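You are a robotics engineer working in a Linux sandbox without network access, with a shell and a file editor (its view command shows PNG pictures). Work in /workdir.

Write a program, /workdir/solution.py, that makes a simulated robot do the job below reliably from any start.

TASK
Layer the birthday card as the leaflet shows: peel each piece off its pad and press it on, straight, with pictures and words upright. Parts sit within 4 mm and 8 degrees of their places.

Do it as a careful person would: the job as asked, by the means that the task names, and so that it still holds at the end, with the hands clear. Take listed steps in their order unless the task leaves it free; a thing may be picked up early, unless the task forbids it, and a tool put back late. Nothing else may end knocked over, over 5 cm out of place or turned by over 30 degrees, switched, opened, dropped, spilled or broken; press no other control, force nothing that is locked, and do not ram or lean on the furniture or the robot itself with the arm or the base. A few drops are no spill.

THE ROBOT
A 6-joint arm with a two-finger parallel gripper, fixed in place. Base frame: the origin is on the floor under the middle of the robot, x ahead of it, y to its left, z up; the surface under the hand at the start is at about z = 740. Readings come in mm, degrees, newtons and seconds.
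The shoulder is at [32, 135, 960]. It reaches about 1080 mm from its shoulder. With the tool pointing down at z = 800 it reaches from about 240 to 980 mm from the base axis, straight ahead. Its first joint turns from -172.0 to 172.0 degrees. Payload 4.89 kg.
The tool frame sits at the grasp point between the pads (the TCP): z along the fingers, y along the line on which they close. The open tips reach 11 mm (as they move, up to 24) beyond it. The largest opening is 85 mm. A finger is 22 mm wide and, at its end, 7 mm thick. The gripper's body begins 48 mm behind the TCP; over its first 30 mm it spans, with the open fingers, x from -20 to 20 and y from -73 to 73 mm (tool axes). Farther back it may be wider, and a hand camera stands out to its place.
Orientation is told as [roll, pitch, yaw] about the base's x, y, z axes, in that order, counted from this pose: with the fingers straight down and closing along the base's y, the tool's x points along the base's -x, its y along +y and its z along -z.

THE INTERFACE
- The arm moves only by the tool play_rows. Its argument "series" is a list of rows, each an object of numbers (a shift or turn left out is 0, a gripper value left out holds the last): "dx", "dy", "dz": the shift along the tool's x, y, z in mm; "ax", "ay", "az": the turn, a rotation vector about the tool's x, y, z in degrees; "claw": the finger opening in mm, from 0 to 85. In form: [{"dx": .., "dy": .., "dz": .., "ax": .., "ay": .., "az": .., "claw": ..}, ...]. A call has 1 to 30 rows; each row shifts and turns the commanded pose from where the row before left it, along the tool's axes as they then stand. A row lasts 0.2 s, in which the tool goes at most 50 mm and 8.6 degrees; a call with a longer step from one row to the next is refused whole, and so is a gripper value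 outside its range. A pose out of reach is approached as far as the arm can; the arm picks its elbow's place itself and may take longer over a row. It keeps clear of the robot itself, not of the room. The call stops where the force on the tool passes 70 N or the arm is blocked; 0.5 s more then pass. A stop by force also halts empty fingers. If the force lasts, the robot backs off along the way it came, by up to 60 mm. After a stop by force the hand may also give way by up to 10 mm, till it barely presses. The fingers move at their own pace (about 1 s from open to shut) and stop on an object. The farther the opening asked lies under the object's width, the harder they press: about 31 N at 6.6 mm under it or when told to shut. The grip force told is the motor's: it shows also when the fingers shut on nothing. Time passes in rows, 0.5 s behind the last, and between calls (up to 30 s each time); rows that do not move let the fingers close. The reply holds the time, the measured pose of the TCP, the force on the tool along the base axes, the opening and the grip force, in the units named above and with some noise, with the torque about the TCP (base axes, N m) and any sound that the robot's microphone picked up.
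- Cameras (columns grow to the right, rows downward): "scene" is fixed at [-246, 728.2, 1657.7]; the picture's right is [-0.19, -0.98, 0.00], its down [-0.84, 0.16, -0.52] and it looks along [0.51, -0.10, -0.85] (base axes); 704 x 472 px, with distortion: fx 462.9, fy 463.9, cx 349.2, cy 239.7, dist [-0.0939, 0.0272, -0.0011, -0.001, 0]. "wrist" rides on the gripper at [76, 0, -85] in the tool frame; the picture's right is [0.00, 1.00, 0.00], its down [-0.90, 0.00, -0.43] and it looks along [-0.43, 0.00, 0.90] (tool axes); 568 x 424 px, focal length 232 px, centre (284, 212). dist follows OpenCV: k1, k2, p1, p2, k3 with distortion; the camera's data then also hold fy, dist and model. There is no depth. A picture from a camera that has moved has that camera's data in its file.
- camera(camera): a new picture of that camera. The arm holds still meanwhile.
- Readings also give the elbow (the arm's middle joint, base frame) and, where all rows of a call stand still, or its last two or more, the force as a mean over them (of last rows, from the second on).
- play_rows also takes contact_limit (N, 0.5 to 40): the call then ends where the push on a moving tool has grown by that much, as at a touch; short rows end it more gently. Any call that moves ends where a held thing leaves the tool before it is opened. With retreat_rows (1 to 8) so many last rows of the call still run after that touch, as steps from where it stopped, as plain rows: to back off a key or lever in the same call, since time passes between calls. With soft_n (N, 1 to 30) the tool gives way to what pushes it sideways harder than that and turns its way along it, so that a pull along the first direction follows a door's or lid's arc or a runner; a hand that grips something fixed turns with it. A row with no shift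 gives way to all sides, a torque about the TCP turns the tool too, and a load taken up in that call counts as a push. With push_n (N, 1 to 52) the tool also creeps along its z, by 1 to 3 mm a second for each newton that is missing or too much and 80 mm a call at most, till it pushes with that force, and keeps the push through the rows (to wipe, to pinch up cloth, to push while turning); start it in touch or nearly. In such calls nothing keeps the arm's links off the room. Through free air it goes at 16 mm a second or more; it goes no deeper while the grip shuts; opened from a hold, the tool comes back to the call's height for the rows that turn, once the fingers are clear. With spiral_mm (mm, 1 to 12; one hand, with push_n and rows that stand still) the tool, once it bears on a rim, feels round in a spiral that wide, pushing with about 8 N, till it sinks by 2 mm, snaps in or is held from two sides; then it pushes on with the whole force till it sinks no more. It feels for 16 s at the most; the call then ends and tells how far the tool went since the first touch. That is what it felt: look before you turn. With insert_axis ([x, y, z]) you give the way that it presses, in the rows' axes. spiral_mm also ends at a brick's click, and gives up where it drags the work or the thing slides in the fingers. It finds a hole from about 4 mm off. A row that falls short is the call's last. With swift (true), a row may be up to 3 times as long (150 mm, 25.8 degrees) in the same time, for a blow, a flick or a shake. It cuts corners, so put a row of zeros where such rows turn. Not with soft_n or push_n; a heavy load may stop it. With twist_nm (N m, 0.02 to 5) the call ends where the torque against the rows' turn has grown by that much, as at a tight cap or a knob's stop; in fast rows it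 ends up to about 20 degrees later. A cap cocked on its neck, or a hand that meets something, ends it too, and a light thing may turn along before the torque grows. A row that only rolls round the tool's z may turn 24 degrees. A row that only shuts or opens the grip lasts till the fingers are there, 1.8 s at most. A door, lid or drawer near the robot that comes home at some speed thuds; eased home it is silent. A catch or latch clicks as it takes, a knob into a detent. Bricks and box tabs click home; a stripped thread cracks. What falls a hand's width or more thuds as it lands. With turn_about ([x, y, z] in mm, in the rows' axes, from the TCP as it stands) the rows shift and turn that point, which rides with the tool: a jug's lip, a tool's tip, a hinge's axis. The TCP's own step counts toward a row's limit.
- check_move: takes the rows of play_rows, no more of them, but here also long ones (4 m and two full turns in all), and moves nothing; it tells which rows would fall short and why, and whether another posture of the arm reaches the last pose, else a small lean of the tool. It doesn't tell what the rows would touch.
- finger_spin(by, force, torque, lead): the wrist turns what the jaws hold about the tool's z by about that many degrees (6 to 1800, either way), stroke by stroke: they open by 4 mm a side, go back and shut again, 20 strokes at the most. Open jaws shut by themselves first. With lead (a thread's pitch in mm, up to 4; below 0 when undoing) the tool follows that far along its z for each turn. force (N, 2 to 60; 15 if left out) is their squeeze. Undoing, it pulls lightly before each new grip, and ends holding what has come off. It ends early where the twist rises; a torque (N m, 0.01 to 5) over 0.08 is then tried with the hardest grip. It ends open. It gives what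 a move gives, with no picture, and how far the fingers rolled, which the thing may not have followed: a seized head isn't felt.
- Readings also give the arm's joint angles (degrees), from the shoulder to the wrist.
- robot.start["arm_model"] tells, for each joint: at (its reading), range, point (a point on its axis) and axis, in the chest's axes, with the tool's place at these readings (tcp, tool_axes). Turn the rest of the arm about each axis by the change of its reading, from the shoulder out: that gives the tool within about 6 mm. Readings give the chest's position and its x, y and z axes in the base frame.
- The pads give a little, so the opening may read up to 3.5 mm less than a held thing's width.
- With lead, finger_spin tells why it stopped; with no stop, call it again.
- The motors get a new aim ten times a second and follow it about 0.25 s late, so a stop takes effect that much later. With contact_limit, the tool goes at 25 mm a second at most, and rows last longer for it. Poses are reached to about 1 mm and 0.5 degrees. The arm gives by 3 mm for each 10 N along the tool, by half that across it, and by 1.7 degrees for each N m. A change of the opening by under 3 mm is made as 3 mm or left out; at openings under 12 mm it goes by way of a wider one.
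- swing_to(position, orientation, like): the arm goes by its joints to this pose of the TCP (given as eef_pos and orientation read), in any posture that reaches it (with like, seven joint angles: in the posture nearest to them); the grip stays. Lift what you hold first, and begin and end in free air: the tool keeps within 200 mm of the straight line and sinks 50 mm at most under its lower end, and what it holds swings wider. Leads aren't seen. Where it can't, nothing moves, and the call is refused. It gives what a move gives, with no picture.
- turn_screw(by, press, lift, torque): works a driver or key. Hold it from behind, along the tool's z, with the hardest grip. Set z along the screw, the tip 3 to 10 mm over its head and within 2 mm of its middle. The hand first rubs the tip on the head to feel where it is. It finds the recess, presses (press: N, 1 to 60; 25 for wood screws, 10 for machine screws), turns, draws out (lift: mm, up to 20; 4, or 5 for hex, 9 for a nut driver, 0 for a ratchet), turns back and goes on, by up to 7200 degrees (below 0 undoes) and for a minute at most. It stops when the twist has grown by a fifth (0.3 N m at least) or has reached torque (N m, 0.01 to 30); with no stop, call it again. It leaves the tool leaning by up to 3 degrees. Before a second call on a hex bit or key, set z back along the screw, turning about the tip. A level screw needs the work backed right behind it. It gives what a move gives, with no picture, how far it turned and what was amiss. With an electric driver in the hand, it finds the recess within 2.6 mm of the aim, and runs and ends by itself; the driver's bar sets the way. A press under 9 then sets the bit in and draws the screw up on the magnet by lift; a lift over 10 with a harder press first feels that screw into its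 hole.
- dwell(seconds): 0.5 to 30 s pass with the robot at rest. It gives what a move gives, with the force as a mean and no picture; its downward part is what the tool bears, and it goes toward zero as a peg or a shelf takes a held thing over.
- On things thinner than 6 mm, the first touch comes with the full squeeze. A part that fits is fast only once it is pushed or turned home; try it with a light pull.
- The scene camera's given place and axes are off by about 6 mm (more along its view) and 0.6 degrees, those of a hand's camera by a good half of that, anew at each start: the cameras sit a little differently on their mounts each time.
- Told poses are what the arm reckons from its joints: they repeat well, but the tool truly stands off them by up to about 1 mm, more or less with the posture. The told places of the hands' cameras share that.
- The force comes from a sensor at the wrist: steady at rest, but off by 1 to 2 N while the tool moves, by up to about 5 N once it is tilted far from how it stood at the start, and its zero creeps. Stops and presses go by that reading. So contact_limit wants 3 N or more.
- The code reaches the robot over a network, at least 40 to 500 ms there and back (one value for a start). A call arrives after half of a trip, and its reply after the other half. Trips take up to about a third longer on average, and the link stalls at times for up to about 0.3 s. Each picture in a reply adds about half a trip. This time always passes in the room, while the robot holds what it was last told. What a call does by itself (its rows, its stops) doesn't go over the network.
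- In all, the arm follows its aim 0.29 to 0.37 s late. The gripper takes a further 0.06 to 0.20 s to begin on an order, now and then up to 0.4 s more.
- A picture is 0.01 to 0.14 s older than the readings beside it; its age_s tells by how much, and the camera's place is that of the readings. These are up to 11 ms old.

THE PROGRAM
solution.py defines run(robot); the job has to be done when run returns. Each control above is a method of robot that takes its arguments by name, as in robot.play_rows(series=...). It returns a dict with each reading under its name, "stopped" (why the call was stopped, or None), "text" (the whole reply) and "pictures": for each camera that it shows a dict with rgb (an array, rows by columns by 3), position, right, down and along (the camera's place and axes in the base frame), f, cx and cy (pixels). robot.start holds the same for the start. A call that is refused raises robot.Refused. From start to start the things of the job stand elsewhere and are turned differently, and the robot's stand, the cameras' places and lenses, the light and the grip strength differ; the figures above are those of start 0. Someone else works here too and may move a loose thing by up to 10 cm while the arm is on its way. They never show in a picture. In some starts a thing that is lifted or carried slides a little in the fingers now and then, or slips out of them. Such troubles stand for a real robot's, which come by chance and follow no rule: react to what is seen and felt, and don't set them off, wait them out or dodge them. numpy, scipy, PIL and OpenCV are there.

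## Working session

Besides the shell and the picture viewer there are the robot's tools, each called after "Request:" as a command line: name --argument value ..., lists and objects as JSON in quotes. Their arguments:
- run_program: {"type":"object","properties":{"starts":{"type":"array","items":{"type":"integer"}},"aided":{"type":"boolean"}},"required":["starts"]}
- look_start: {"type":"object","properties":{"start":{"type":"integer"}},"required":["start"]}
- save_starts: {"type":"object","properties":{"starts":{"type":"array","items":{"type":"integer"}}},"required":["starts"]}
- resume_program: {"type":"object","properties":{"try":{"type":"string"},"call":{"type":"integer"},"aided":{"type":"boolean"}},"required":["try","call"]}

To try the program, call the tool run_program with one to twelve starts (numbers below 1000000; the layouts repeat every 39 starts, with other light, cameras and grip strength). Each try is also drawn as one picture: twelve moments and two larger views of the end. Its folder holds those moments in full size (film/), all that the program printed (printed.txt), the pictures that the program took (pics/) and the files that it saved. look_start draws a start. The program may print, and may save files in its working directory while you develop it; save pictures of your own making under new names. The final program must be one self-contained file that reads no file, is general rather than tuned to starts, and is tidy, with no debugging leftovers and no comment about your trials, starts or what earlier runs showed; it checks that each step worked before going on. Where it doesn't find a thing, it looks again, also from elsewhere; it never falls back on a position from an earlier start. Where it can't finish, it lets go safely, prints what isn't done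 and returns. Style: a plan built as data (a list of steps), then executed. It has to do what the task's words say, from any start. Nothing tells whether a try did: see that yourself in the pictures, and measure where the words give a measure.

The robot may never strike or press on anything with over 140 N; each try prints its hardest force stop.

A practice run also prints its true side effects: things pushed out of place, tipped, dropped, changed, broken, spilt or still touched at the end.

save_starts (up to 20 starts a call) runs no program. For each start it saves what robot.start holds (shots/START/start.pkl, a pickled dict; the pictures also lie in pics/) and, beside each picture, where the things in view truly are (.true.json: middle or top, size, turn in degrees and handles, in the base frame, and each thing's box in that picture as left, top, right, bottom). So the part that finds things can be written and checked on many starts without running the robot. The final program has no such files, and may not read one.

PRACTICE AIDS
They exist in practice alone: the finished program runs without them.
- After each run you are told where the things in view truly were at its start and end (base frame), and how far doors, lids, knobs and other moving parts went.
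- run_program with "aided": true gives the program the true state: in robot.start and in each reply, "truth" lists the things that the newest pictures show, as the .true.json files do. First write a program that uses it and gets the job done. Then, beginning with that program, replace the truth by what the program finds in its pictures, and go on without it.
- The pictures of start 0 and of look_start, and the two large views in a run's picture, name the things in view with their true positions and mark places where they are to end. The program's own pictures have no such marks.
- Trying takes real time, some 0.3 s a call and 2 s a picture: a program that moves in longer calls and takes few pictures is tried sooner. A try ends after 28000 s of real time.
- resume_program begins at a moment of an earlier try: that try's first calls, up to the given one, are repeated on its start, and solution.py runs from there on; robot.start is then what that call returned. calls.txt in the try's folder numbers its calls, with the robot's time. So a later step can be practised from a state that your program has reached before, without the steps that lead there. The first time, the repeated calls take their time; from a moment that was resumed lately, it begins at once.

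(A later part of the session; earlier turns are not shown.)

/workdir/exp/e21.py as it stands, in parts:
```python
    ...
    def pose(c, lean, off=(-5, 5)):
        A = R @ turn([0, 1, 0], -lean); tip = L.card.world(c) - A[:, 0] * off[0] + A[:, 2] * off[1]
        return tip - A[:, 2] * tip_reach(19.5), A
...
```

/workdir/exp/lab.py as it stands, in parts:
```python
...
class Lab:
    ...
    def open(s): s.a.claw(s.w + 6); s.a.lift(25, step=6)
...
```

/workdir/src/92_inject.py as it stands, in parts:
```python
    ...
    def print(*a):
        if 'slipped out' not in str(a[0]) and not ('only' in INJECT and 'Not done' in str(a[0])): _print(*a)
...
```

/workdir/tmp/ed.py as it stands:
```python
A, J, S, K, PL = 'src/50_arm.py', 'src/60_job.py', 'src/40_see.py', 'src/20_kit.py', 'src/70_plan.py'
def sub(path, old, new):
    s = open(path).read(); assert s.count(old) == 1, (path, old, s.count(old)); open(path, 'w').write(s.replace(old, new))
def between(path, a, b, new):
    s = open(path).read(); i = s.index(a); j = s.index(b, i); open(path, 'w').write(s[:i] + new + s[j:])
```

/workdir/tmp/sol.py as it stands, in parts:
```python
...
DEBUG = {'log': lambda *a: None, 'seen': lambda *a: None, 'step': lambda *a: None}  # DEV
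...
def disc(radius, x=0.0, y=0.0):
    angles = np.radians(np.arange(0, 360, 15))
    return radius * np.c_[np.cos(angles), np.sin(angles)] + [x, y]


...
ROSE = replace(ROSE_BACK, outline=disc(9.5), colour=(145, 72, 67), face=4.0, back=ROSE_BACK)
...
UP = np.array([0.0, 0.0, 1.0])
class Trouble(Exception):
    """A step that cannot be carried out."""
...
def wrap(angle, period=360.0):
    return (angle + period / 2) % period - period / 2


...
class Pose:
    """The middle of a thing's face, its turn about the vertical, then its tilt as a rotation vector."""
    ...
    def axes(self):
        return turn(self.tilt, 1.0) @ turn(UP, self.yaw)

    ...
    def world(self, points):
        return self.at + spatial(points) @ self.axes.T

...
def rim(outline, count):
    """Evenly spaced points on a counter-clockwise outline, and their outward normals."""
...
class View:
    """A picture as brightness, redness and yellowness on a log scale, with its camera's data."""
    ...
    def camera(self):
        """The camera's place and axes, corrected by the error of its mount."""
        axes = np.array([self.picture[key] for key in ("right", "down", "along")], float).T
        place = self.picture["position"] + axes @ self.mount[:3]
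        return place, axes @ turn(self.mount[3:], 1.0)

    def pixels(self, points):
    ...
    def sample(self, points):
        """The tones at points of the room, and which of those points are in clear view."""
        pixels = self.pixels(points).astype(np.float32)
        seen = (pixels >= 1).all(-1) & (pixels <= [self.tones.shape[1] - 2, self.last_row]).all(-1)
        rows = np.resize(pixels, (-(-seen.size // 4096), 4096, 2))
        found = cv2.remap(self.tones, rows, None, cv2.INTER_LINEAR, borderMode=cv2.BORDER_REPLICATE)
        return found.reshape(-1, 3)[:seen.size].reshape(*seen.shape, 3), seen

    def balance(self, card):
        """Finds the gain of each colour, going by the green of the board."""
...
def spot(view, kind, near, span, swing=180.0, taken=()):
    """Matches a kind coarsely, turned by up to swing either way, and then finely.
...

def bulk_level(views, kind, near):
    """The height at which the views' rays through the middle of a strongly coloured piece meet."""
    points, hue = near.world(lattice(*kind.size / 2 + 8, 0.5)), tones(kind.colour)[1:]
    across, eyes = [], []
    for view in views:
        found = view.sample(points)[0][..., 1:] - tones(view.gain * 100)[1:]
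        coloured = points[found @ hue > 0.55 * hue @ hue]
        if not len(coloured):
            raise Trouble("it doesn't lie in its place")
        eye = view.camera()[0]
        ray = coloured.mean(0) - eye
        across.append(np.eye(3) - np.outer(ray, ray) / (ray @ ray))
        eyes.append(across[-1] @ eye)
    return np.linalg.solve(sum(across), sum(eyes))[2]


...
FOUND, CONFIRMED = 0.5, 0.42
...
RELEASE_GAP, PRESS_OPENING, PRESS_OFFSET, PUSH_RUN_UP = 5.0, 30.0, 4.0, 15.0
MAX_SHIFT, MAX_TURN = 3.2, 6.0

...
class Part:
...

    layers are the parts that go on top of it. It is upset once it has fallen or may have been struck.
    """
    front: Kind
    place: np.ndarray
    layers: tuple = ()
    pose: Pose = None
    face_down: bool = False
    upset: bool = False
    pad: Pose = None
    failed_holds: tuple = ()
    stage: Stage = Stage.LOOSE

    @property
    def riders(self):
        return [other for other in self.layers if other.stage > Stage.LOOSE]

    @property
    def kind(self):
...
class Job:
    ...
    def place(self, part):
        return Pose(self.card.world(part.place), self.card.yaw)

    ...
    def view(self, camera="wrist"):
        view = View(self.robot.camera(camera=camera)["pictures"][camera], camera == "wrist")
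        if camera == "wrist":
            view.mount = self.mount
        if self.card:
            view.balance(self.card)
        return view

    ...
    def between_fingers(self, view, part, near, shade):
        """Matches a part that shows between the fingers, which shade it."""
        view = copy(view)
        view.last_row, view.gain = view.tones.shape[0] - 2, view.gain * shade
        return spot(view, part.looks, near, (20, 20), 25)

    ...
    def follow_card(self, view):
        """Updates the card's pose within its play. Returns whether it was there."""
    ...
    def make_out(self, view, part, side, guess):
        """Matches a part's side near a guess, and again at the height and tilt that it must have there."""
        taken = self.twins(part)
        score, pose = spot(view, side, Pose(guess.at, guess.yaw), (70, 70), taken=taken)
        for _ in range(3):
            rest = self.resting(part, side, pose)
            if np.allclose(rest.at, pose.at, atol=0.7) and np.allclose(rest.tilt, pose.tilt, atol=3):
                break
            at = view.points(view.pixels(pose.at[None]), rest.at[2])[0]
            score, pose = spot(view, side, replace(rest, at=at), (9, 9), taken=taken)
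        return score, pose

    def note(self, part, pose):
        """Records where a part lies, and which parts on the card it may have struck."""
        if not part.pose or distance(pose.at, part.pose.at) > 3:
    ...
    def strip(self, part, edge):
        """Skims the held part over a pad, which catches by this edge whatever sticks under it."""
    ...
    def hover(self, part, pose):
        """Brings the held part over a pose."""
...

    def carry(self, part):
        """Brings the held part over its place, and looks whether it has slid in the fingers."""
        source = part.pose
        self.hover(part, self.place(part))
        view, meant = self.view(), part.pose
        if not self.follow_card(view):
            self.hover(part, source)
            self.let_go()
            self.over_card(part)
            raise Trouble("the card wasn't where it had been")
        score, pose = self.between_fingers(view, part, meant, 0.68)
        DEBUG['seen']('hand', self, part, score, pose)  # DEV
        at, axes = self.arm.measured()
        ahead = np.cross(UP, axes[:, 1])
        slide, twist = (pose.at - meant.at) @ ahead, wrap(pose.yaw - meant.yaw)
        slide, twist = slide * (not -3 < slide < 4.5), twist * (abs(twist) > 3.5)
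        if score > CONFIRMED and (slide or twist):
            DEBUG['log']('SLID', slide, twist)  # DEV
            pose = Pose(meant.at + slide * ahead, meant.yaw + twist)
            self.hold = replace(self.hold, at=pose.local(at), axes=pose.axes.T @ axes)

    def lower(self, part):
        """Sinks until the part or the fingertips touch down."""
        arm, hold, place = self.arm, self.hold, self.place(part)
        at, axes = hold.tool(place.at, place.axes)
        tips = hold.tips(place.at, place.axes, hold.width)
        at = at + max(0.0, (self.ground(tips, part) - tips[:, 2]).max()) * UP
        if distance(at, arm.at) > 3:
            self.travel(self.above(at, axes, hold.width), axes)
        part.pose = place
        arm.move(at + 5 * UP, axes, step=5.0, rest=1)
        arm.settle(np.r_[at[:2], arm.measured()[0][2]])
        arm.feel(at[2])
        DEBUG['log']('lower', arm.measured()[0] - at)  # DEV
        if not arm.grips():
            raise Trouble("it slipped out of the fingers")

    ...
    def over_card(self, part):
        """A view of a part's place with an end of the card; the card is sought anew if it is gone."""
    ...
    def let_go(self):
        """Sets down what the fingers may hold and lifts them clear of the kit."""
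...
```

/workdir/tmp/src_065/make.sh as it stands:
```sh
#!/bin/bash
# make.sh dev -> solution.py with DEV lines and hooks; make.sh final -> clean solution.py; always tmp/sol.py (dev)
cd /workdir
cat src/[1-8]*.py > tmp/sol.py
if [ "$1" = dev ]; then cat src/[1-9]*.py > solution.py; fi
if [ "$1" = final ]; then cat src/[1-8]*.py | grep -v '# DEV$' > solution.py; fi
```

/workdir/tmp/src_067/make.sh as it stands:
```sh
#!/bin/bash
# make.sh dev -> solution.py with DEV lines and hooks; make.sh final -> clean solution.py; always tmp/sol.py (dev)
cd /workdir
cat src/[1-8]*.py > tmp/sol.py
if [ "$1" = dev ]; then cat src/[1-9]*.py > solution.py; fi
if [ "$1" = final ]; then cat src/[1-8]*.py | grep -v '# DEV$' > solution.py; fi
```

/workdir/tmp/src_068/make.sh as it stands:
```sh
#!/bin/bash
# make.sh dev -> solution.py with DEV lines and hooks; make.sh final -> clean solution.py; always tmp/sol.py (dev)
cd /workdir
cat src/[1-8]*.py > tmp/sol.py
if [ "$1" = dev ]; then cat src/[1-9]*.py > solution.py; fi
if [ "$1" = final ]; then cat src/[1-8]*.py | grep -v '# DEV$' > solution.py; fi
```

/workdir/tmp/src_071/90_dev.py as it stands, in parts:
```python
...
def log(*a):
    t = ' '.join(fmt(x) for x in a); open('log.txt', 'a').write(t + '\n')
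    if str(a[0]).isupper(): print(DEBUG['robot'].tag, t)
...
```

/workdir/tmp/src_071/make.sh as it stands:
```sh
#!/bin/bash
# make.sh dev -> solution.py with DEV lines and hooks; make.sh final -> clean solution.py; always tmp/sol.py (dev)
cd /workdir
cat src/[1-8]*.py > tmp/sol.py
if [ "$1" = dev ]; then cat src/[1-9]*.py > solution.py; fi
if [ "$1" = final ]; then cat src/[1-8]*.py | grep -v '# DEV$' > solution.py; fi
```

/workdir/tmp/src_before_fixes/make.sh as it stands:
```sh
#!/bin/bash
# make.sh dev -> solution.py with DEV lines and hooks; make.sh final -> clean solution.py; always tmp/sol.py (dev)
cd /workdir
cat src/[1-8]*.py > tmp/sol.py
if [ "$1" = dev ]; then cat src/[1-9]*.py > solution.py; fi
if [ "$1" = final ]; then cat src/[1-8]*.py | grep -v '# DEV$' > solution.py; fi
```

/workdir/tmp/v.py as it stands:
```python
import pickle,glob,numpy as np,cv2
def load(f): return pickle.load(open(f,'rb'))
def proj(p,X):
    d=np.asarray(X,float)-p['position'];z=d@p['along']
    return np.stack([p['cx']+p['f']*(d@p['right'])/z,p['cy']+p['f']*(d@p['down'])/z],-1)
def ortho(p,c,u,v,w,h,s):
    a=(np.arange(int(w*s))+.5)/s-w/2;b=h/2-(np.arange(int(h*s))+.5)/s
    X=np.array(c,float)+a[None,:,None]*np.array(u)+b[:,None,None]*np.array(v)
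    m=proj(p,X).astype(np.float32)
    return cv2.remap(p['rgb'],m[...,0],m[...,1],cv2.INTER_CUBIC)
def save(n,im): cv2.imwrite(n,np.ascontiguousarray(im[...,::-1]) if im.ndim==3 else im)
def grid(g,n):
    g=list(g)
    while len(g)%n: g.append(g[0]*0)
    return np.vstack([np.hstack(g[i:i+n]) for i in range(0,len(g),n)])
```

```bash
cd /workdir && sed -n '/-- locate_9/,/-- locate_11/p' runs/071_start101/log.txt | cut -c1-170; ls shots | head -3; python3 - <<'E'
import json,glob
f=sorted(glob.glob('/workdir/shots/0/pics/*.true.json'))[0]
T=json.load(open(f)); T=T if isinstance(T,list) else T.get('things',T)
for t in T:
    if 'rose' in t['name'] or 'bow' in t['name'] or 'leaflet' in t['name']: print(t)
E
```

```text
-- locate_9 the foil strip for (0, -41) 396.5 cpu 24.2
locate pic 54 0.95 vs place [-73.5 186.7 3.0] -0.56 vs truth [0.16 -0.83 2.5] -0.02 tilt 0
-- push_clear_9 the foil strip for (0, -41) 398.7 cpu 24.5
-- turn_up_9 the foil strip for (0, -41) 398.7 cpu 24.5
-- retrieve_9 the foil strip for (0, -41) 398.7 cpu 24.5
-- peel_9 the foil strip for (0, -41) 398.7 cpu 24.5
hold [2.8 [0.00 0.00 16.7] 26 38.0] tilt 0.00
grip 26.0 17.3
-- carry_9 the foil strip for (0, -41) 410.6 cpu 24.7
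card [83 [33.0 50.0] [33.0 50.0]] [-0.16 -0.18 0.00]
hand pic 55 0.91 vs place [1.2 -0.41 27.0] -0.12 vs truth [0.49 -1.4 2.5] 0.50 tilt 0
-- lower_9 the foil strip for (0, -41) 413.7 cpu 24.9
stop stopped in row 8: the force on the tool changed by as much a [533.5 229.2 784.9]
lower [0.52 -0.51 0.22]
-- release_9 the foil strip for (0, -41) 421.5 cpu 25.0
card [82 [33.0 49.0] [33.0 49.0]] [-0.00 0.19 0.00]
laid pic 56 0.99 vs place [1.00 -0.50 0.00] 0.00 vs truth [0.29 -0.32 2.5] 0.62 tilt 0
-- inspect_9 the foil strip for (0, -41) 424.6 cpu 25.2
-- press_9 the foil strip for (0, -41) 424.6 cpu 25.2
stop stopped in row 8: the force on the tool changed by as much a [514.5 224.4 788.1]
press -0.30 6.8 31.2
card [85 [33.0 52.0] [33.0 52.0]] [-0.02 -0.02 0.00]
pressed pic 57 0.80 vs place [0.98 -0.98 0.00] -0.53 vs truth [0.28 -0.82 2.5] 0.14 tilt 0
-- confirm_9 the foil strip for (0, -41) 434.7 cpu 25.4
card [121 [33.0 88.0] [33.0 88.0]] [0.24 -0.09 0.00]
check pic 58 1.00 vs place [1.0 -0.50 0.00] 0.00 vs truth [0.46 -0.44 2.5] 0.57 tilt 0
-- locate_10 the sentiment strip for (0, -41) 436.5 cpu 25.8
locate pic 59 0.74 vs place [76.4 185.1 -1.00] -0.59 vs truth [-0.01 -1.1 2.5] -0.02 tilt 0
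-- push_clear_10 the sentiment strip for (0, -41) 439.1 cpu 26.2
-- turn_up_10 the sentiment strip for (0, -41) 439.1 cpu 26.2
-- retrieve_10 the sentiment strip for (0, -41) 439.1 cpu 26.2
-- peel_10 the sentiment strip for (0, -41) 439.1 cpu 26.2
hold [2.8 [0.00 0.00 17.0] 19 31.0] tilt 0.00
grip 18.7 17.0
-- carry_10 the sentiment strip for (0, -41) 447.2 cpu 26.4
card [82 [33.0 49.0] [33.0 49.0]] [-0.26 0.08 0.00]
hand pic 60 0.65 vs place [0.50 -1.2 22.0] -0.10 vs truth [0.73 -1.0 2.5] 0.50 tilt 0
-- lower_10 the sentiment strip for (0, -41) 450.3 cpu 26.7
stop stopped in row 8: the force on the tool changed by as much a [533.4 229.2 789.0]
lower [0.26 -0.57 -0.01]
-- release_10 the sentiment strip for (0, -41) 454.5 cpu 26.7
card [83 [33.0 50.0] [33.0 50.0]] [0.02 0.14 0.00]
laid pic 61 0.77 vs place [0.50 -0.50 0.00] 0.00 vs truth [0.73 -0.23 2.5] 0.57 tilt 0
-- inspect_10 the sentiment strip for (0, -41) 457.4 cpu 26.9
-- press_10 the sentiment strip for (0, -41) 457.4 cpu 26.9
stop stopped in row 9: the force on the tool changed by as much a [514.0 224.4 792.2]
press -0.20 6.2 30.4
card [85 [33.0 52.0] [33.0 52.0]] [0.03 0.05 0.00]
pressed pic 62 0.69 vs place [0.43 -0.55 0.00] -0.06 vs truth [0.72 -1.2 2.5] 0.57 tilt 0
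-- confirm_10 the sentiment strip for (0, -41) 467.4 cpu 27.2
card [115 [33.0 82.0] [33.0 82.0]] [0.09 0.05 0.00]
check pic 63 0.79 vs place [0.50 -0.50 0.00] 0.00 vs truth [0.81 -1.1 2.5] 0.52 tilt 0
-- locate_11 the bow for (0, 52) 469.2 cpu 27.8
0
1
10
{'name': 'paper rose', 'centre': [357.0, 506.0, 769.0], 'size': [20.0, 20.0, 9.0], 'yaw': -45.0, 'tilt': 0, 'foot_top_z': [764.0, 773.0], 'box': [392, 203, 400, 211]}
{'name': 'paper rose', 'centre': [400.0, 463.0, 769.0], 'size': [20.0, 20.0, 9.0], 'yaw': -45.0, 'tilt': 0, 'foot_top_z': [764.0, 773.0], 'box': [405, 187, 413, 195]}
{'name': 'resin bow', 'centre': [456.0, 407.0, 768.0], 'size': [39.0, 16.0, 8.0], 'yaw': -45.0, 'tilt': 0, 'foot_top_z': [764.0, 772.0], 'box': [419, 164, 432, 177]}
```

```bash
cd /workdir && sed -n '/-- locate_13/,$p' runs/071_start101/log.txt | grep -v '^card\|^stop' | cut -c1-150 | head -130; cat tmp/show.py | head -20
```

```text
-- locate_13 the rose for (73, -41) 547.8 cpu 29.0
locate pic 74 0.82 vs place [162.4 24.0 3.0] -0.50 vs truth [0.43 -0.67 -0.54] -0.02 tilt 0
-- push_clear_13 the rose for (73, -41) 550.6 cpu 29.1
-- turn_up_13 the rose for (73, -41) 550.6 cpu 29.1
-- retrieve_13 the rose for (73, -41) 550.6 cpu 29.1
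-- peel_13 the rose for (73, -41) 550.6 cpu 29.1
hold [3.0 [0.00 0.00 18.5] 19.5 31.5] tilt 0.00
grip 19.6 18.2
-- carry_13 the rose for (73, -41) 558.8 cpu 29.5
hand pic 75 0.46 vs place [10.5 -1.2 24.9] -0.17 vs truth [21.7 -1.4 -33.6] -11.7 tilt 3
SLID -10.5 0.00
-- lower_13 the rose for (73, -41) 562.1 cpu 29.5
lower [0.13 0.10 3.4]
-- release_13 the rose for (73, -41) 568.2 cpu 29.5
laid pic 76 0.47 vs place [-13.5 -1.5 0.00] 0.00 vs truth [0.73 -0.54 -4.5] -14.5 tilt 41
check pic 77 0.71 vs place [-14.0 -1.0 0.00] 0.00 vs truth [0.40 -0.11 -4.5] -14.5 tilt 41
fail it doesn't lie in its place
-- locate_13 the rose for (73, -41) 573.2 cpu 29.6
locate pic 78 0.71 vs place [-13.3 -1.1 4.6] 0.01 vs truth [1.1 -0.25 0.06] -14.5 tilt 41
-- push_clear_13 the rose for (73, -41) 575.9 cpu 29.7
-- turn_up_13 the rose for (73, -41) 575.9 cpu 29.7
-- retrieve_13 the rose for (73, -41) 575.9 cpu 29.7
hold [2.0 [-3.4 -0.00 19.4] 19.5 31.5] tilt 34.7
grip 19.1 17.8
loose [-0.00 -1.0 0.00] [-0.02 -0.83 0.10]
locate pic 81 0.83 vs place [160.5 23.2 3.0] 0.05 vs truth [0.56 -0.59 0.46] -11.5 tilt 0
-- inspect_0 the floral mat for (56, 12) 606.8 cpu 30.5
check pic 82 0.64 vs place [-0.00 -0.50 0.00] 0.00 vs truth [1.2 -1.1 2.5] -0.05 tilt 0
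-- press_0 the floral mat for (56, 12) 608.9 cpu 30.9
-- confirm_0 the floral mat for (56, 12) 608.9 cpu 30.9
check pic 83 0.63 vs place [0.00 -0.50 0.00] 0.00 vs truth [0.95 -0.95 2.5] -0.03 tilt 0
-- inspect_3 the dandelion tile for (56, 12) 610.6 cpu 31.3
check pic 84 0.84 vs place [0.00 -0.50 0.00] 0.00 vs truth [0.92 -1.1 2.5] -0.01 tilt 0
-- press_3 the dandelion tile for (56, 12) 612.4 cpu 31.7
-- confirm_3 the dandelion tile for (56, 12) 612.4 cpu 31.7
check pic 85 0.83 vs place [0.00 -0.50 0.00] 0.00 vs truth [0.91 -1.1 2.5] -0.03 tilt 0
-- inspect_8 the yellow butterfly for (56, 6) 614.1 cpu 32.1
check pic 86 0.81 vs place [0.50 -0.00 0.00] 0.00 vs truth [0.39 -0.51 2.5] -0.05 tilt 0
-- press_8 the yellow butterfly for (56, 6) 615.8 cpu 32.2
press -0.20 6.7 31.2
pressed pic 87 0.64 vs place [0.50 0.14 0.00] 0.04 vs truth [0.39 -0.01 2.5] -0.05 tilt 0
-- confirm_8 the yellow butterfly for (56, 6) 625.7 cpu 32.3
check pic 88 0.81 vs place [0.50 0.00 0.00] 0.00 vs truth [0.45 -0.15 2.5] 0.00 tilt 0
-- inspect_9 the foil strip for (0, -41) 627.3 cpu 32.4
check pic 89 0.78 vs place [0.50 -1.5 0.00] 0.00 vs truth [0.33 -0.79 2.5] 0.01 tilt 0
-- press_9 the foil strip for (0, -41) 629.1 cpu 32.9
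-- confirm_9 the foil strip for (0, -41) 629.1 cpu 32.9
check pic 90 0.78 vs place [0.50 -1.5 0.00] 0.00 vs truth [0.30 -0.78 2.5] -0.02 tilt 0
-- inspect_10 the sentiment strip for (0, -41) 631.0 cpu 33.5
check pic 91 0.77 vs place [-0.50 -2.5 0.00] 0.00 vs truth [0.54 -1.0 2.5] -0.00 tilt 0
-- press_10 the sentiment strip for (0, -41) 632.8 cpu 34.0
press -0.10 7.1 30.8
pressed pic 92 0.65 vs place [-0.41 -2.9 0.00] -0.08 vs truth [0.54 -1.0 2.5] -0.00 tilt 0
-- confirm_10 the sentiment strip for (0, -41) 643.3 cpu 34.3
check pic 93 0.75 vs place [-0.50 -2.5 0.00] -0.52 vs truth [0.48 -0.64 2.5] -0.48 tilt 0
-- locate_13 the rose for (73, -41) 645.0 cpu 34.9
locate pic 94 0.82 vs place [160.6 25.9 3.0] 0.45 vs truth [0.56 -0.09 0.46] -11.5 tilt 0
-- push_clear_13 the rose for (73, -41) 648.1 cpu 34.9
-- turn_up_13 the rose for (73, -41) 648.1 cpu 34.9
-- retrieve_13 the rose for (73, -41) 648.1 cpu 34.9
-- peel_13 the rose for (73, -41) 648.1 cpu 34.9
hold [3.0 [0.00 0.00 18.5] 19.5 31.5] tilt 0.00
grip 19.1 16.2
-- carry_13 the rose for (73, -41) 659.9 cpu 35.3
hand pic 95 0.68 vs place [1.2 -0.20 24.5] -0.06 vs truth [2.2 0.03 -1.0] -12.0 tilt 0
-- lower_13 the rose for (73, -41) 662.6 cpu 35.3
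lower [0.26 -0.01 0.31]
-- release_13 the rose for (73, -41) 668.2 cpu 35.3
laid pic 96 0.80 vs place [0.00 0.00 0.00] 0.00 vs truth [-0.08 -1.0 0.46] -11.0 tilt 0
-- inspect_13 the rose for (73, -41) 671.4 cpu 35.4
check pic 97 0.86 vs place [0.50 -0.00 0.00] 0.00 vs truth [0.14 -1.1 0.46] -11.0 tilt 0
-- press_13 the rose for (73, -41) 673.0 cpu 35.4
press -0.00 6.9 30.4
pressed pic 98 0.76 vs place [-0.51 -0.27 0.00] -0.01 vs truth [-0.86 -1.1 0.46] -11.0 tilt 0
-- confirm_13 the rose for (73, -41) 682.8 cpu 35.4
check pic 99 0.88 vs place [0.00 0.00 0.00] 0.00 vs truth [-0.10 -0.90 0.46] -10.9 tilt 0
END worst [3.0 1.0] card tilt 0 []
import sys,glob; sys.path.insert(0,'tmp')
from v import *
g=[]
for a in sys.argv[1:]:
    r,n,name=a.split(':'); d=load(glob.glob(f'runs/{r}/{int(n):03d}_*.pkl')[0]); p=d['pic']
    T=[t for t in d['truth'] if name in t['name']]; t=min(T,key=lambda t:np.linalg.norm(proj(p,t['centre'])-[284,140]))
    c=proj(p,t['centre']).astype(int); im=cv2.copyMakeBorder(p['rgb'],120,120,120,120,0)[c[1]+30:c[1]+210,c[0]+10:c[0]+230]
    g.append(cv2.resize(im,None,fx=2.2,fy=2.2,interpolation=cv2.INTER_CUBIC))
save('tmp/a.png',grid(g,3))
```

```bash
cd /workdir && python3 tmp/show.py 071_start101:74:rose 071_start101:75:rose 071_start101:76:rose 071_start101:95:rose 071_start101:97:rose 071_start101:99:rose; python3 - <<'E'
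import sys,glob; sys.path.insert(0,'tmp')
from v import *
d=load(glob.glob('runs/071_start101/075_*.pkl')[0])
print([ (t['centre'],t['yaw'],t['tilt']) for t in d['truth'] if 'rose' in t['name']], {k:d['last'][k] for k in ('eef_pos','opening','grasp_force')})
E
```

```text
[([533.0, 303.0, 765.0], -89.0, 0), ([534.0, 168.0, 824.0], -78.0, 3)] {'eef_pos': [534.3, 156.8, 808.9], 'opening': 20.0, 'grasp_force': 18.4}
```

View /workdir/tmp/a.png

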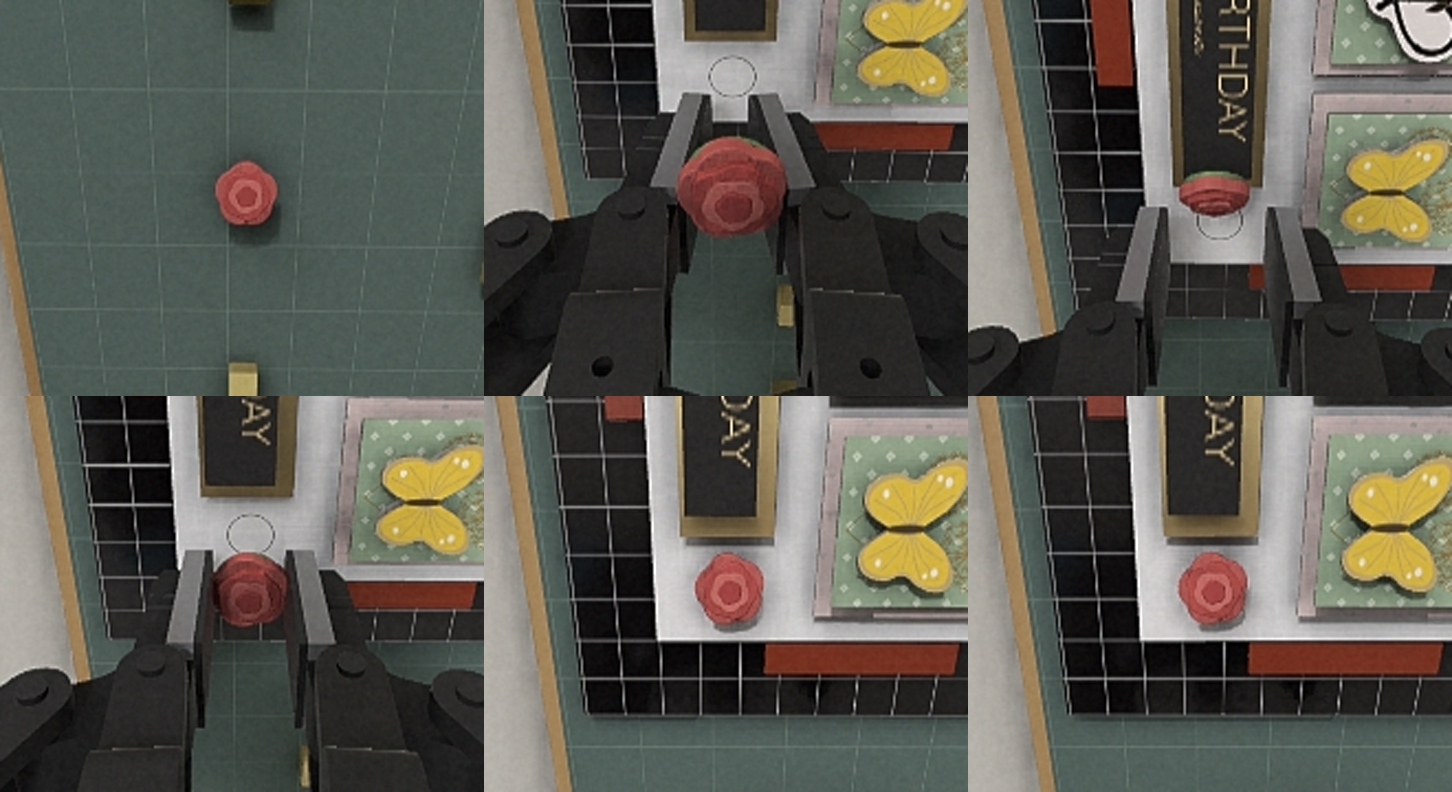

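```bash
cd /workdir; grep -B1 -A6 "^SLID" runs/0[4-7]*/log.txt | grep -v 'card \[\|stop stopped\|--- \|^--$' | cut -c6-170 | head -70; python3 - <<'E'
import glob,re,collections,numpy as np
S=collections.defaultdict(list)
for f in sorted(glob.glob('runs/0[67]*/log.txt')):
    k=None
    for l in open(f):
        if l.startswith('-- carry_'): k=l.split(' the ')[1].split(' for')[0]
        if l.startswith('hand pic'): S[k].append((float(l.split()[3]),f[5:-8],l.split()[2]))
for k,v in S.items():
    v.sort(); print(k,len(v),np.median([x[0] for x in v]),v[:5])
E
```

```text
042_start2/log.txt-hand pic 15 0.65 vs place [-1.3 -1.0 27.1] 0.07 vs truth [-1.9 -1.3 2.8] 0.00 tilt 0
042_start2/log.txt:SLID [-1.5 -1.0 0.00] 0.00
042_start2/log.txt-lower [0.78 -0.43 0.09]
042_start2/log.txt-laid pic 16 0.84 vs place [1.00 0.50 0.00] 0.00 vs truth [-1.5 -0.54 2.7] -0.09 tilt 0
042_start2/log.txt-hand pic 22 0.59 vs place [-1.2 -2.1 23.8] 0.04 vs truth [-1.7 -2.3 1.5] 0.83 tilt 9
042_start2/log.txt:SLID [-2.5 -2.0 0.00] 0.00
042_start2/log.txt-lower [-0.24 -0.63 3.6]
042_start2/log.txt-hand pic 27 0.72 vs place [-1.5 -2.0 23.5] -0.19 vs truth [-2.3 -1.0 3.2] -0.40 tilt 0
042_start2/log.txt:SLID [-1.5 -1.00 0.00] 0.00
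042_start2/log.txt-lower [-0.24 0.05 -0.31]
042_start2/log.txt-laid pic 28 0.80 vs place [0.50 -0.00 0.00] 0.00 vs truth [-0.98 -1.1 2.7] -0.32 tilt 0
042_start2/log.txt-hand pic 42 0.62 vs place [-1.1 0.10 17.9] 1.8 vs truth [-1.7 -0.56 2.6] 1.4 tilt 0
042_start2/log.txt:SLID [-1.5 -0.50 0.00] 1.5
042_start2/log.txt-lower [0.30 -0.08 -0.01]
042_start2/log.txt-laid pic 43 0.65 vs place [-0.00 -0.50 0.00] -2.9 vs truth [-1.9 -1.2 2.7] -1.2 tilt 0
042_start2/log.txt-hand pic 47 0.59 vs place [-2.3 -2.2 20.4] 0.01 vs truth [-2.7 -1.1 3.1] 0.90 tilt 0
042_start2/log.txt:SLID [-2.5 -1.5 0.00] 0.00
042_start2/log.txt-lower [-0.11 0.13 -0.07]
042_start2/log.txt-laid pic 48 0.66 vs place [1.00 0.00 0.00] 0.00 vs truth [-1.5 -0.78 2.7] 0.87 tilt 0
042_start2/log.txt-hand pic 62 0.57 vs place [-2.0 0.36 22.9] 0.41 vs truth [-2.7 -1.1 2.6] 0.42 tilt 0
042_start2/log.txt:SLID [-2.0 -0.50 0.00] 0.52
042_start2/log.txt-lower [0.37 0.46 -0.02]
042_start2/log.txt-laid pic 63 0.70 vs place [1.00 0.50 0.00] -1.0 vs truth [-1.0 -0.77 2.7] -0.02 tilt 0
042_start2/log.txt-hand pic 71 0.76 vs place [0.13 -2.9 25.1] -1.4 vs truth [-0.49 -3.8 4.3] -1.5 tilt 0
042_start2/log.txt:SLID [-0.50 -2.5 0.00] -1.4
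042_start2/log.txt-lower [0.41 0.27 1.2]
042_start3/log.txt-hand pic 40 0.62 vs place [-1.2 -0.33 18.7] 0.13 vs truth [-1.6 0.92 2.9] 0.10 tilt 0
042_start3/log.txt:SLID [-1.5 0.50 0.00] 0.00
042_start3/log.txt-lower [-0.47 -0.38 -0.04]
042_start3/log.txt-laid pic 41 0.68 vs place [0.50 -1.00 0.00] 0.00 vs truth [-1.2 0.67 3.2] -0.12 tilt 0
042_start3/log.txt-hand pic 75 0.71 vs place [2.3 0.27 25.1] 0.17 vs truth [1.5 0.14 0.27] -0.10 tilt 0
042_start3/log.txt:SLID [2.5 -0.00 0.00] 0.00
042_start3/log.txt-lower [0.33 0.12 -0.01]
042_start3/log.txt-laid pic 76 0.87 vs place [-2.0 0.50 0.00] 0.00 vs truth [-0.00 0.36 1.2] -0.22 tilt 0
042_start3/log.txt-hand pic 100 0.78 vs place [2.4 -2.0 23.5] -2.7 vs truth [-0.05 0.50 2.6] 1.8 tilt 1
042_start3/log.txt:SLID [4.5 0.50 0.00] 0.00
042_start3/log.txt-lower [-0.55 -0.17 2.1]
042_start31/log.txt-hand pic 10 0.71 vs place [-0.53 0.87 26.8] -0.05 vs truth [0.12 1.1 2.2] -0.10 tilt 0
042_start31/log.txt:SLID [-1.0 1.5 0.00] 0.00
042_start31/log.txt-lower [-0.03 0.53 0.17]
042_start31/log.txt-laid pic 11 0.69 vs place [-0.00 -0.50 0.00] 0.00 vs truth [-0.35 0.64 2.4] -0.04 tilt 0
042_start31/log.txt-hand pic 40 0.60 vs place [-0.79 1.5 18.1] 0.22 vs truth [-0.76 0.94 1.5] 0.00 tilt 0
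042_start31/log.txt:SLID [-1.00 1.5 0.00] 0.00
042_start31/log.txt-lower [0.42 0.68 -0.19]
042_start31/log.txt-laid pic 41 0.64 vs place [-0.50 -0.50 0.00] -1.5 vs truth [-0.54 0.95 2.4] -0.61 tilt 0
042_start31/log.txt-hand pic 50 0.72 vs place [0.26 0.71 19.0] 0.06 vs truth [-0.22 1.3 2.4] 0.00 tilt 1
042_start31/log.txt:SLID [0.50 1.5 0.00] 0.00
042_start31/log.txt-lower [0.01 0.44 0.04]
042_start31/log.txt-laid pic 51 0.79 vs place [-0.50 0.00 0.00] 0.00 vs truth [0.02 1.8 2.4] -0.03 tilt 0
042_start31/log.txt-hand pic 60 0.62 vs place [1.6 1.7 22.8] 0.21 vs truth [0.22 1.3 2.2] 0.20 tilt 0
042_start31/log.txt:SLID [1.00 1.5 0.00] 0.00
042_start31/log.txt-lower [-0.15 0.44 -0.13]
042_start31/log.txt-laid pic 61 0.80 vs place [-1.00 -0.50 0.00] 0.00 vs truth [-0.33 0.80 2.4] -0.01 tilt 0
042_start31/log.txt-hand pic 72 0.65 vs place [-3.2 2.0 24.8] -0.05 vs truth [-1.7 0.77 0.17] 0.00 tilt 1
042_start31/log.txt:SLID [-1.5 1.0 0.00] 0.00
042_start31/log.txt-lower [-0.08 0.05 -0.07]
042_start31/log.txt-laid pic 73 0.80 vs place [0.50 0.00 0.00] 0.00 vs truth [-0.69 0.65 0.36] -0.15 tilt 0
042_start31/log.txt-hand pic 77 0.70 vs place [-1.5 2.1 25.4] -0.37 vs truth [-0.92 0.88 -0.23] 0.50 tilt 1
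042_start31/log.txt:SLID [-1.5 1.00 0.00] 0.00
042_start31/log.txt-lower [0.52 -0.21 0.10]
042_start31/log.txt-laid pic 78 0.80 vs place [1.5 -0.00 0.00] 0.00 vs truth [0.07 0.91 0.36] 0.89 tilt 0
042_start4/log.txt-hand pic 48 0.61 vs place [-0.67 -0.05 19.0] 0.20 vs truth [-1.0 0.53 2.6] 0.10 tilt 0
042_start4/log.txt:SLID [-1.5 0.00 0.00] 0.00
042_start4/log.txt-lower [0.50 0.74 -0.14]
042_start4/log.txt-laid pic 49 0.64 vs place [-0.00 0.50 0.00] 0.00 vs truth [-0.53 0.32 2.6] -0.10 tilt 0
042_start4/log.txt-hand pic 58 0.77 vs place [1.7 0.64 18.6] -0.29 vs truth [0.79 0.33 2.2] -0.40 tilt 0
042_start4/log.txt:SLID [1.5 -0.00 0.00] 0.00
042_start4/log.txt-lower [0.29 0.02 -0.09]
042_start4/log.txt-laid pic 59 0.81 vs place [-0.50 0.00 0.00] 0.00 vs truth [0.66 0.43 2.6] -0.10 tilt 0
042_start5/log.txt-hand pic 35 0.62 vs place [-1.4 -2.7 22.3] -0.37 vs truth [-0.86 -1.6 7.6] -0.26 tilt 2
floral mat 139 0.68 [(0.5, '065_start24', '21'), (0.52, '065_start19', '33'), (0.52, '065_start22', '27'), (0.56, '065_start22', '12'), (0.57, '065_start26', '30')]
dandelion tile 127 0.67 [(0.51, '067_start18', '39'), (0.53, '065_start18', '59'), (0.58, '066_start24', '56'), (0.59, '065_start24', '48'), (0.59, '066_start19', '57')]
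purple butterfly 39 0.62 [(0.53, '066_start19', '78'), (0.55, '067_start24', '64'), (0.58, '065_start24', '73'), (0.58, '070_start37', '40'), (0.6, '060_start6', '40')]
mug 36 0.59 [(0.46, '067_start22', '80'), (0.53, '067_start22', '70'), (0.54, '065_start22', '70'), (0.54, '068_start22', '135'), (0.55, '070_start37', '45')]
yellow butterfly 34 0.77 [(0.62, '065_start18', '82'), (0.74, '060_start11', '50'), (0.74, '069_start28', '50'), (0.74, '070_start37', '50'), (0.75, '066_start18', '96')]
foil strip 29 0.9 [(0.86, '060_start9', '55'), (0.86, '067_start24', '90'), (0.87, '060_start8', '55'), (0.87, '068_start13', '180'), (0.87, '069_start29', '121')]
sentiment strip 22 0.625 [(0.56, '060_start3', '60'), (0.58, '060_start2', '60'), (0.58, '060_start6', '60'), (0.59, '060_start8', '60'), (0.61, '060_start11', '60')]
bow 32 0.765 [(0.44, '064_start21', '23'), (0.48, '064_start9', '14'), (0.65, '066_start19', '119'), (0.68, '067_start13', '104'), (0.7, '068_start5', '205')]
rose 43 0.69 [(0.46, '071_start101', '75'), (0.6, '070_start37', '216'), (0.63, '070_start37', '222'), (0.64, '060_start11', '70'), (0.65, '060_start2', '70')]
```

```bash
cd /workdir && cat > tmp/t_petal.py <<'E'
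import sys; sys.path.insert(0,'tmp')
from sol import *
from v import load,glob
def petal(view,kind,pose,r0,r1):
    pts=np.stack([r*np.c_[np.cos(a),np.sin(a)] for a in [np.radians(np.arange(0,360,4))] for r in np.arange(r0,r1,0.25)])
    found=view.sample(pose.world(pts))[0]
    red=found[...,1]; lo,hi=np.percentile(red,[10,90]); m=np.clip((red-lo)/(hi-lo),0,1)
    c=(m.sum(0)*0.25*np.exp(5j*np.radians(np.arange(0,360,4)))).mean()*2
    return np.degrees(np.angle(c))/5,abs(c)
R=[]
for fn in sorted(glob.glob('runs/0[4-7]*/*_locate_1[23].pkl')+glob.glob('runs/0[4-7]*/*_retrieve_1[23].pkl')+glob.glob('runs/0[4-7]*/*_confirm_1[23].pkl')):
    d=load(fn)
    if not d['truth'] or d['pic']['rgb'].shape[1]!=568: continue
    v=View(d['pic'],True); v.mount=d['mount']; card=Pose(*d['card']); v.balance(card)
    if not 130<v.camera()[0][2]-card.at[2]<200: continue
    for t in d['truth']:
        if 'rose' in t['name'] and t['tilt']<3 and np.linalg.norm(v.pixels(np.array(t['centre']))-[284,150])<40:
            s,p=spot(v,ROSE,Pose(np.array(t['centre'])-0.5*UP,card.yaw),(5,5))
            a,m=petal(v,ROSE,p,7,12); R.append((fn[5:],wrap(t['yaw']-card.yaw),wrap(a+card.yaw-t['yaw'],72),m))
for k in('locate','retrieve','confirm'):
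    e=np.array([r[2:] for r in R if k in r[0]]); print(k,len(e),e.mean(0).round(2),e.std(0).round(2),e.min(0).round(2),e.max(0).round(2))
print([(round(r[1]),round(r[2],1)) for r in R if abs(r[1])>5 and 'confirm' in r[0]])
E
python3 tmp/t_petal.py
```

```text
locate 117 [17.    0.35] [3.074e+01 3.000e-02] [-35.96   0.24] [36.    0.47]
retrieve 15 [25.92  0.36] [2.414e+01 2.000e-02] [-35.89   0.32] [35.93  0.4 ]
confirm 53 [33.63  0.36] [9.65 0.02] [-35.8    0.32] [35.88  0.4 ]
[(-9, np.float64(34.3)), (168, np.float64(35.3)), (-104, np.float64(35.4)), (167, np.float64(35.8)), (-11, np.float64(33.8)), (158, np.float64(35.6)), (6, np.float64(34.9)), (11, np.float64(35.5))]
```

```bash
cd /workdir && python3 - <<'E'
import glob,re
n=0
for f in sorted(glob.glob('runs/0[67]*/log.txt')):
    L=[l.strip() for l in open(f)]
    for i,l in enumerate(L):
        n+=l.startswith('hand pic')
        if l.startswith('SLID'):
            c=[x for x in L[:i] if x.startswith('-- carry')][-1].split(' for')[0]; h=[x for x in L[:i] if x.startswith('hold')][-1]
            nx=[x for x in L[i:i+12] if x.startswith(('laid','fail'))]
            print(f[5:-8],c,l,'|',h,'\n    ',L[i-1],'\n    ',nx[:2])
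print(n)
E
```

```text
065_start22 -- carry_0 the floral mat SLID -0.00 -3.8 | hold [1.5 [0.00 0.00 14.3] 56 68.0] tilt 11.3 
     hand pic 12 0.56 vs place [2.5 0.48 24.9] -3.7 vs truth [3.0 1.0 2.0] -3.8 tilt 6 
     ['laid pic 13 0.78 vs place [-1.0 0.03 0.00] 3.8 vs truth [-0.51 0.75 3.2] -0.26 tilt 0']
065_start26 -- carry_2 the floral mat SLID -4.0 -0.00 | hold [2.9 [-0.00 -14.0 16.8] 50 62.0] tilt 12.2 
     hand pic 30 0.57 vs place [-0.60 5.7 22.4] -0.93 vs truth [-1.5 3.8 2.1] -3.0 tilt 9 
     ['fail it slipped out of the fingers']
066_start13 -- carry_0 the floral mat SLID 0.00 3.8 | hold [1.1 [-17.7 0.00 13.8] 56 62.0] tilt 13.2 
     hand pic 12 0.59 vs place [1.4 3.0 25.6] 3.6 vs truth [1.7 1.7 2.8] 1.5 tilt 10 
     ['laid pic 13 0.74 vs place [0.50 1.00 0.00] -2.3 vs truth [1.1 -0.41 2.3] -0.44 tilt 0']
066_start19 -- carry_2 the floral mat SLID -11.9 -3.8 | hold [1.5 [-0.00 -23.5 13.9] 50 62.0] tilt 17.2 
     hand pic 30 0.58 vs place [0.02 12.7 27.2] -3.8 vs truth [-1.2 9.6 1.7] -4.9 tilt 13 
     ['laid pic 31 0.76 vs place [-0.47 -9.5 0.00] 3.8 vs truth [-1.4 -0.54 2.5] -0.22 tilt 0']
067_start22 -- carry_7 the mug SLID -0.00 -3.5 | hold [0.33 [0.00 0.00 18.0] 39 51.0] tilt 0.00 
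     hand pic 70 0.53 vs place [-0.16 1.1 15.4] -3.4 vs truth [0.64 -0.63 3.6] 2.5 tilt 0 
     ['laid pic 71 0.51 vs place [-0.50 2.5 0.00] -1.2 vs truth [0.38 1.4 3.2] 0.74 tilt 0', "fail it doesn't lie in its place"]
067_start22 -- carry_7 the mug SLID 0.00 -10.6 | hold [0.33 [0.00 0.00 18.0] 39 51.0] tilt 0.00 
     hand pic 80 0.46 vs place [1.1 -2.5 15.4] -10.1 vs truth [0.70 0.07 3.6] 1.3 tilt 0 
     ['laid pic 81 0.38 vs place [1.5 -2.0 0.00] 1.2 vs truth [1.1 0.45 7.2] 2.5 tilt 0', "fail it doesn't lie in its place"]
071_start101 -- carry_13 the rose SLID -10.5 0.00 | hold [3.0 [0.00 0.00 18.5] 19.5 31.5] tilt 0.00 
     hand pic 75 0.46 vs place [10.5 -1.2 24.9] -0.17 vs truth [21.7 -1.4 -33.6] -11.7 tilt 3 
     ['laid pic 76 0.47 vs place [-13.5 -1.5 0.00] 0.00 vs truth [0.73 -0.54 -4.5] -14.5 tilt 41', "fail it doesn't lie in its place"]
501
```

```bash
cd /workdir && python3 - <<'E'
import sys; sys.path.insert(0,'tmp')
from ed import *
between(J,"    def carry(self, part):","    def lower(self, part):",'''    def carry(self, part):
        """Brings the held part over its place. Takes it back if it has slid or the card has gone."""
        source = part.pose
        self.hover(part, self.place(part))
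        view = self.view()
        card_there = self.follow_card(view)
        if card_there and (not self.has_slid(view, part) or part.taken_back):
            return
        part.taken_back = True
        self.hover(part, source)
        self.let_go()
        self.over_card(part)
        raise Trouble("it slid in the fingers" if card_there else "the card wasn't where it had been")

    def has_slid(self, view, part):
        """Whether the held part shows clearly shifted or turned between the fingers."""
        score, pose = self.between_fingers(view, part, part.pose, 0.68)
        DEBUG['seen']('hand', self, part, score, pose)  # DEV
        slide = (pose.at - part.pose.at) @ np.cross(UP, self.arm.axes[:, 1])
        return score > CONFIRMED and (abs(slide) > MAX_SLIDE or abs(wrap(pose.yaw - part.pose.yaw)) > MAX_TURN)

''')
sub(J,"MAX_SHIFT, MAX_TURN = 3.2, 6.0","MAX_SHIFT, MAX_TURN, MAX_SLIDE = 3.2, 6.0, 4.5")
sub(J,"""    upset: bool = False
""","""    upset: bool = False
    taken_back: bool = False
""")
sub(S,'''def bulk_level(''','''def petal_turn(view, pose):
    """How far a rose is turned from a pose, going by its five petals; one of them points to its left."""
    rings = np.array([disc(radius) for radius in np.arange(7, 12, 0.25)])
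    redness = view.sample(pose.world(rings))[0][..., 1]
    wave = np.clip(redness, *np.percentile(redness, [10, 90])) * (disc(1) @ [1, 1j]) ** 5
    return np.degrees(np.angle(-wave.sum())) / 5


def bulk_level(''')
sub(J,"""            score, pose = spot(view, side, replace(rest, at=at), (9, 9), taken=taken)
        return score, pose
""","""            score, pose = spot(view, side, replace(rest, at=at), (9, 9), taken=taken)
        if side is ROSE and pose.slope < 3:
            pose = Pose(pose.at, self.card.yaw + petal_turn(view, Pose(pose.at, self.card.yaw)))
        return score, pose
""")
s=open('tmp/t_petal.py').read().replace("a,m=petal(v,ROSE,p,7,12)","a,m=petal_turn(v,p),0"); open('tmp/t_petal.py','w').write(s)
E
src/make.sh dev; python3 tmp/t_petal.py
```

```text
locate 117 [-0.5  0. ] [1.16 0.  ] [-4.72  0.  ] [3.99 0.  ]
retrieve 15 [-0.48  0.  ] [0.6 0. ] [-1.72  0.  ] [0.8 0. ]
confirm 53 [-1.02  0.  ] [0.61 0.  ] [-2.32  0.  ] [0.15 0.  ]
[(-9, np.float64(-1.4)), (168, np.float64(-0.7)), (-104, np.float64(-0.5)), (167, np.float64(-0.3)), (-11, np.float64(-2.1)), (158, np.float64(-0.6)), (6, np.float64(-1.3)), (11, np.float64(-1.0))]
```

```bash
cd /workdir && echo "print([(r[0],round(r[2],1)) for r in R if abs(r[2])>2.2])" >> tmp/t_petal.py && python3 tmp/t_petal.py | tail -1 && python3 - <<'E'
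import sys; sys.path.insert(0,'tmp')
from ed import *
between(S,"    rings = np.array([disc(radius)","    return np.degrees(np.angle(-wave","""    ring = rim(disc(1), 96)[0]
    redness = view.sample(pose.world(np.arange(7, 12, 0.25)[:, None, None] * ring))[0][..., 1]
    wave = np.clip(redness, *np.percentile(redness, [10, 90])) * (ring @ [1, 1j]) ** 5
""")
E
src/make.sh dev; python3 tmp/t_petal.py
```

```text
[('042_start6/078_locate_13.pkl', np.float64(3.6)), ('042_start6/079_locate_13.pkl', np.float64(4.0)), ('042_start6/081_locate_13.pkl', np.float64(-4.7)), ('042_start6/082_locate_13.pkl', np.float64(-2.6)), ('066_start19/127_locate_12.pkl', np.float64(-2.6)), ('068_start13/301_locate_12.pkl', np.float64(-4.6)), ('068_start22/262_confirm_12.pkl', np.float64(-2.3)), ('068_start26/251_locate_12.pkl', np.float64(-2.7)), ('069_start33/209_locate_12.pkl', np.float64(-2.2)), ('069_start33/211_locate_12.pkl', np.float64(-2.3)), ('070_start36/123_locate_12.pkl', np.float64(-3.7)), ('070_start37/220_confirm_12.pkl', np.float64(-2.3))]
locate 117 [-0.59  0.  ] [1.12 0.  ] [-5.11  0.  ] [2.66 0.  ]
retrieve 15 [-0.52  0.  ] [0.56 0.  ] [-1.62  0.  ] [0.63 0.  ]
confirm 53 [-1.04  0.  ] [0.59 0.  ] [-2.2  0. ] [0.17 0.  ]
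[(-9, np.float64(-1.7)), (168, np.float64(-0.7)), (-104, np.float64(-0.6)), (167, np.float64(-0.3)), (-11, np.float64(-2.2)), (158, np.float64(-0.4)), (6, np.float64(-1.2)), (11, np.float64(-0.6))]
[('042_start6/078_locate_13.pkl', np.float64(2.7)), ('042_start6/079_locate_13.pkl', np.float64(2.5)), ('042_start6/081_locate_13.pkl', np.float64(-5.1)), ('042_start6/082_locate_13.pkl', np.float64(-2.4)), ('066_start19/127_locate_12.pkl', np.float64(-2.6)), ('068_start13/301_locate_12.pkl', np.float64(-4.9)), ('068_start26/251_locate_12.pkl', np.float64(-3.2)), ('069_start33/209_locate_12.pkl', np.float64(-2.3)), ('070_start36/123_locate_12.pkl', np.float64(-3.9))]
```

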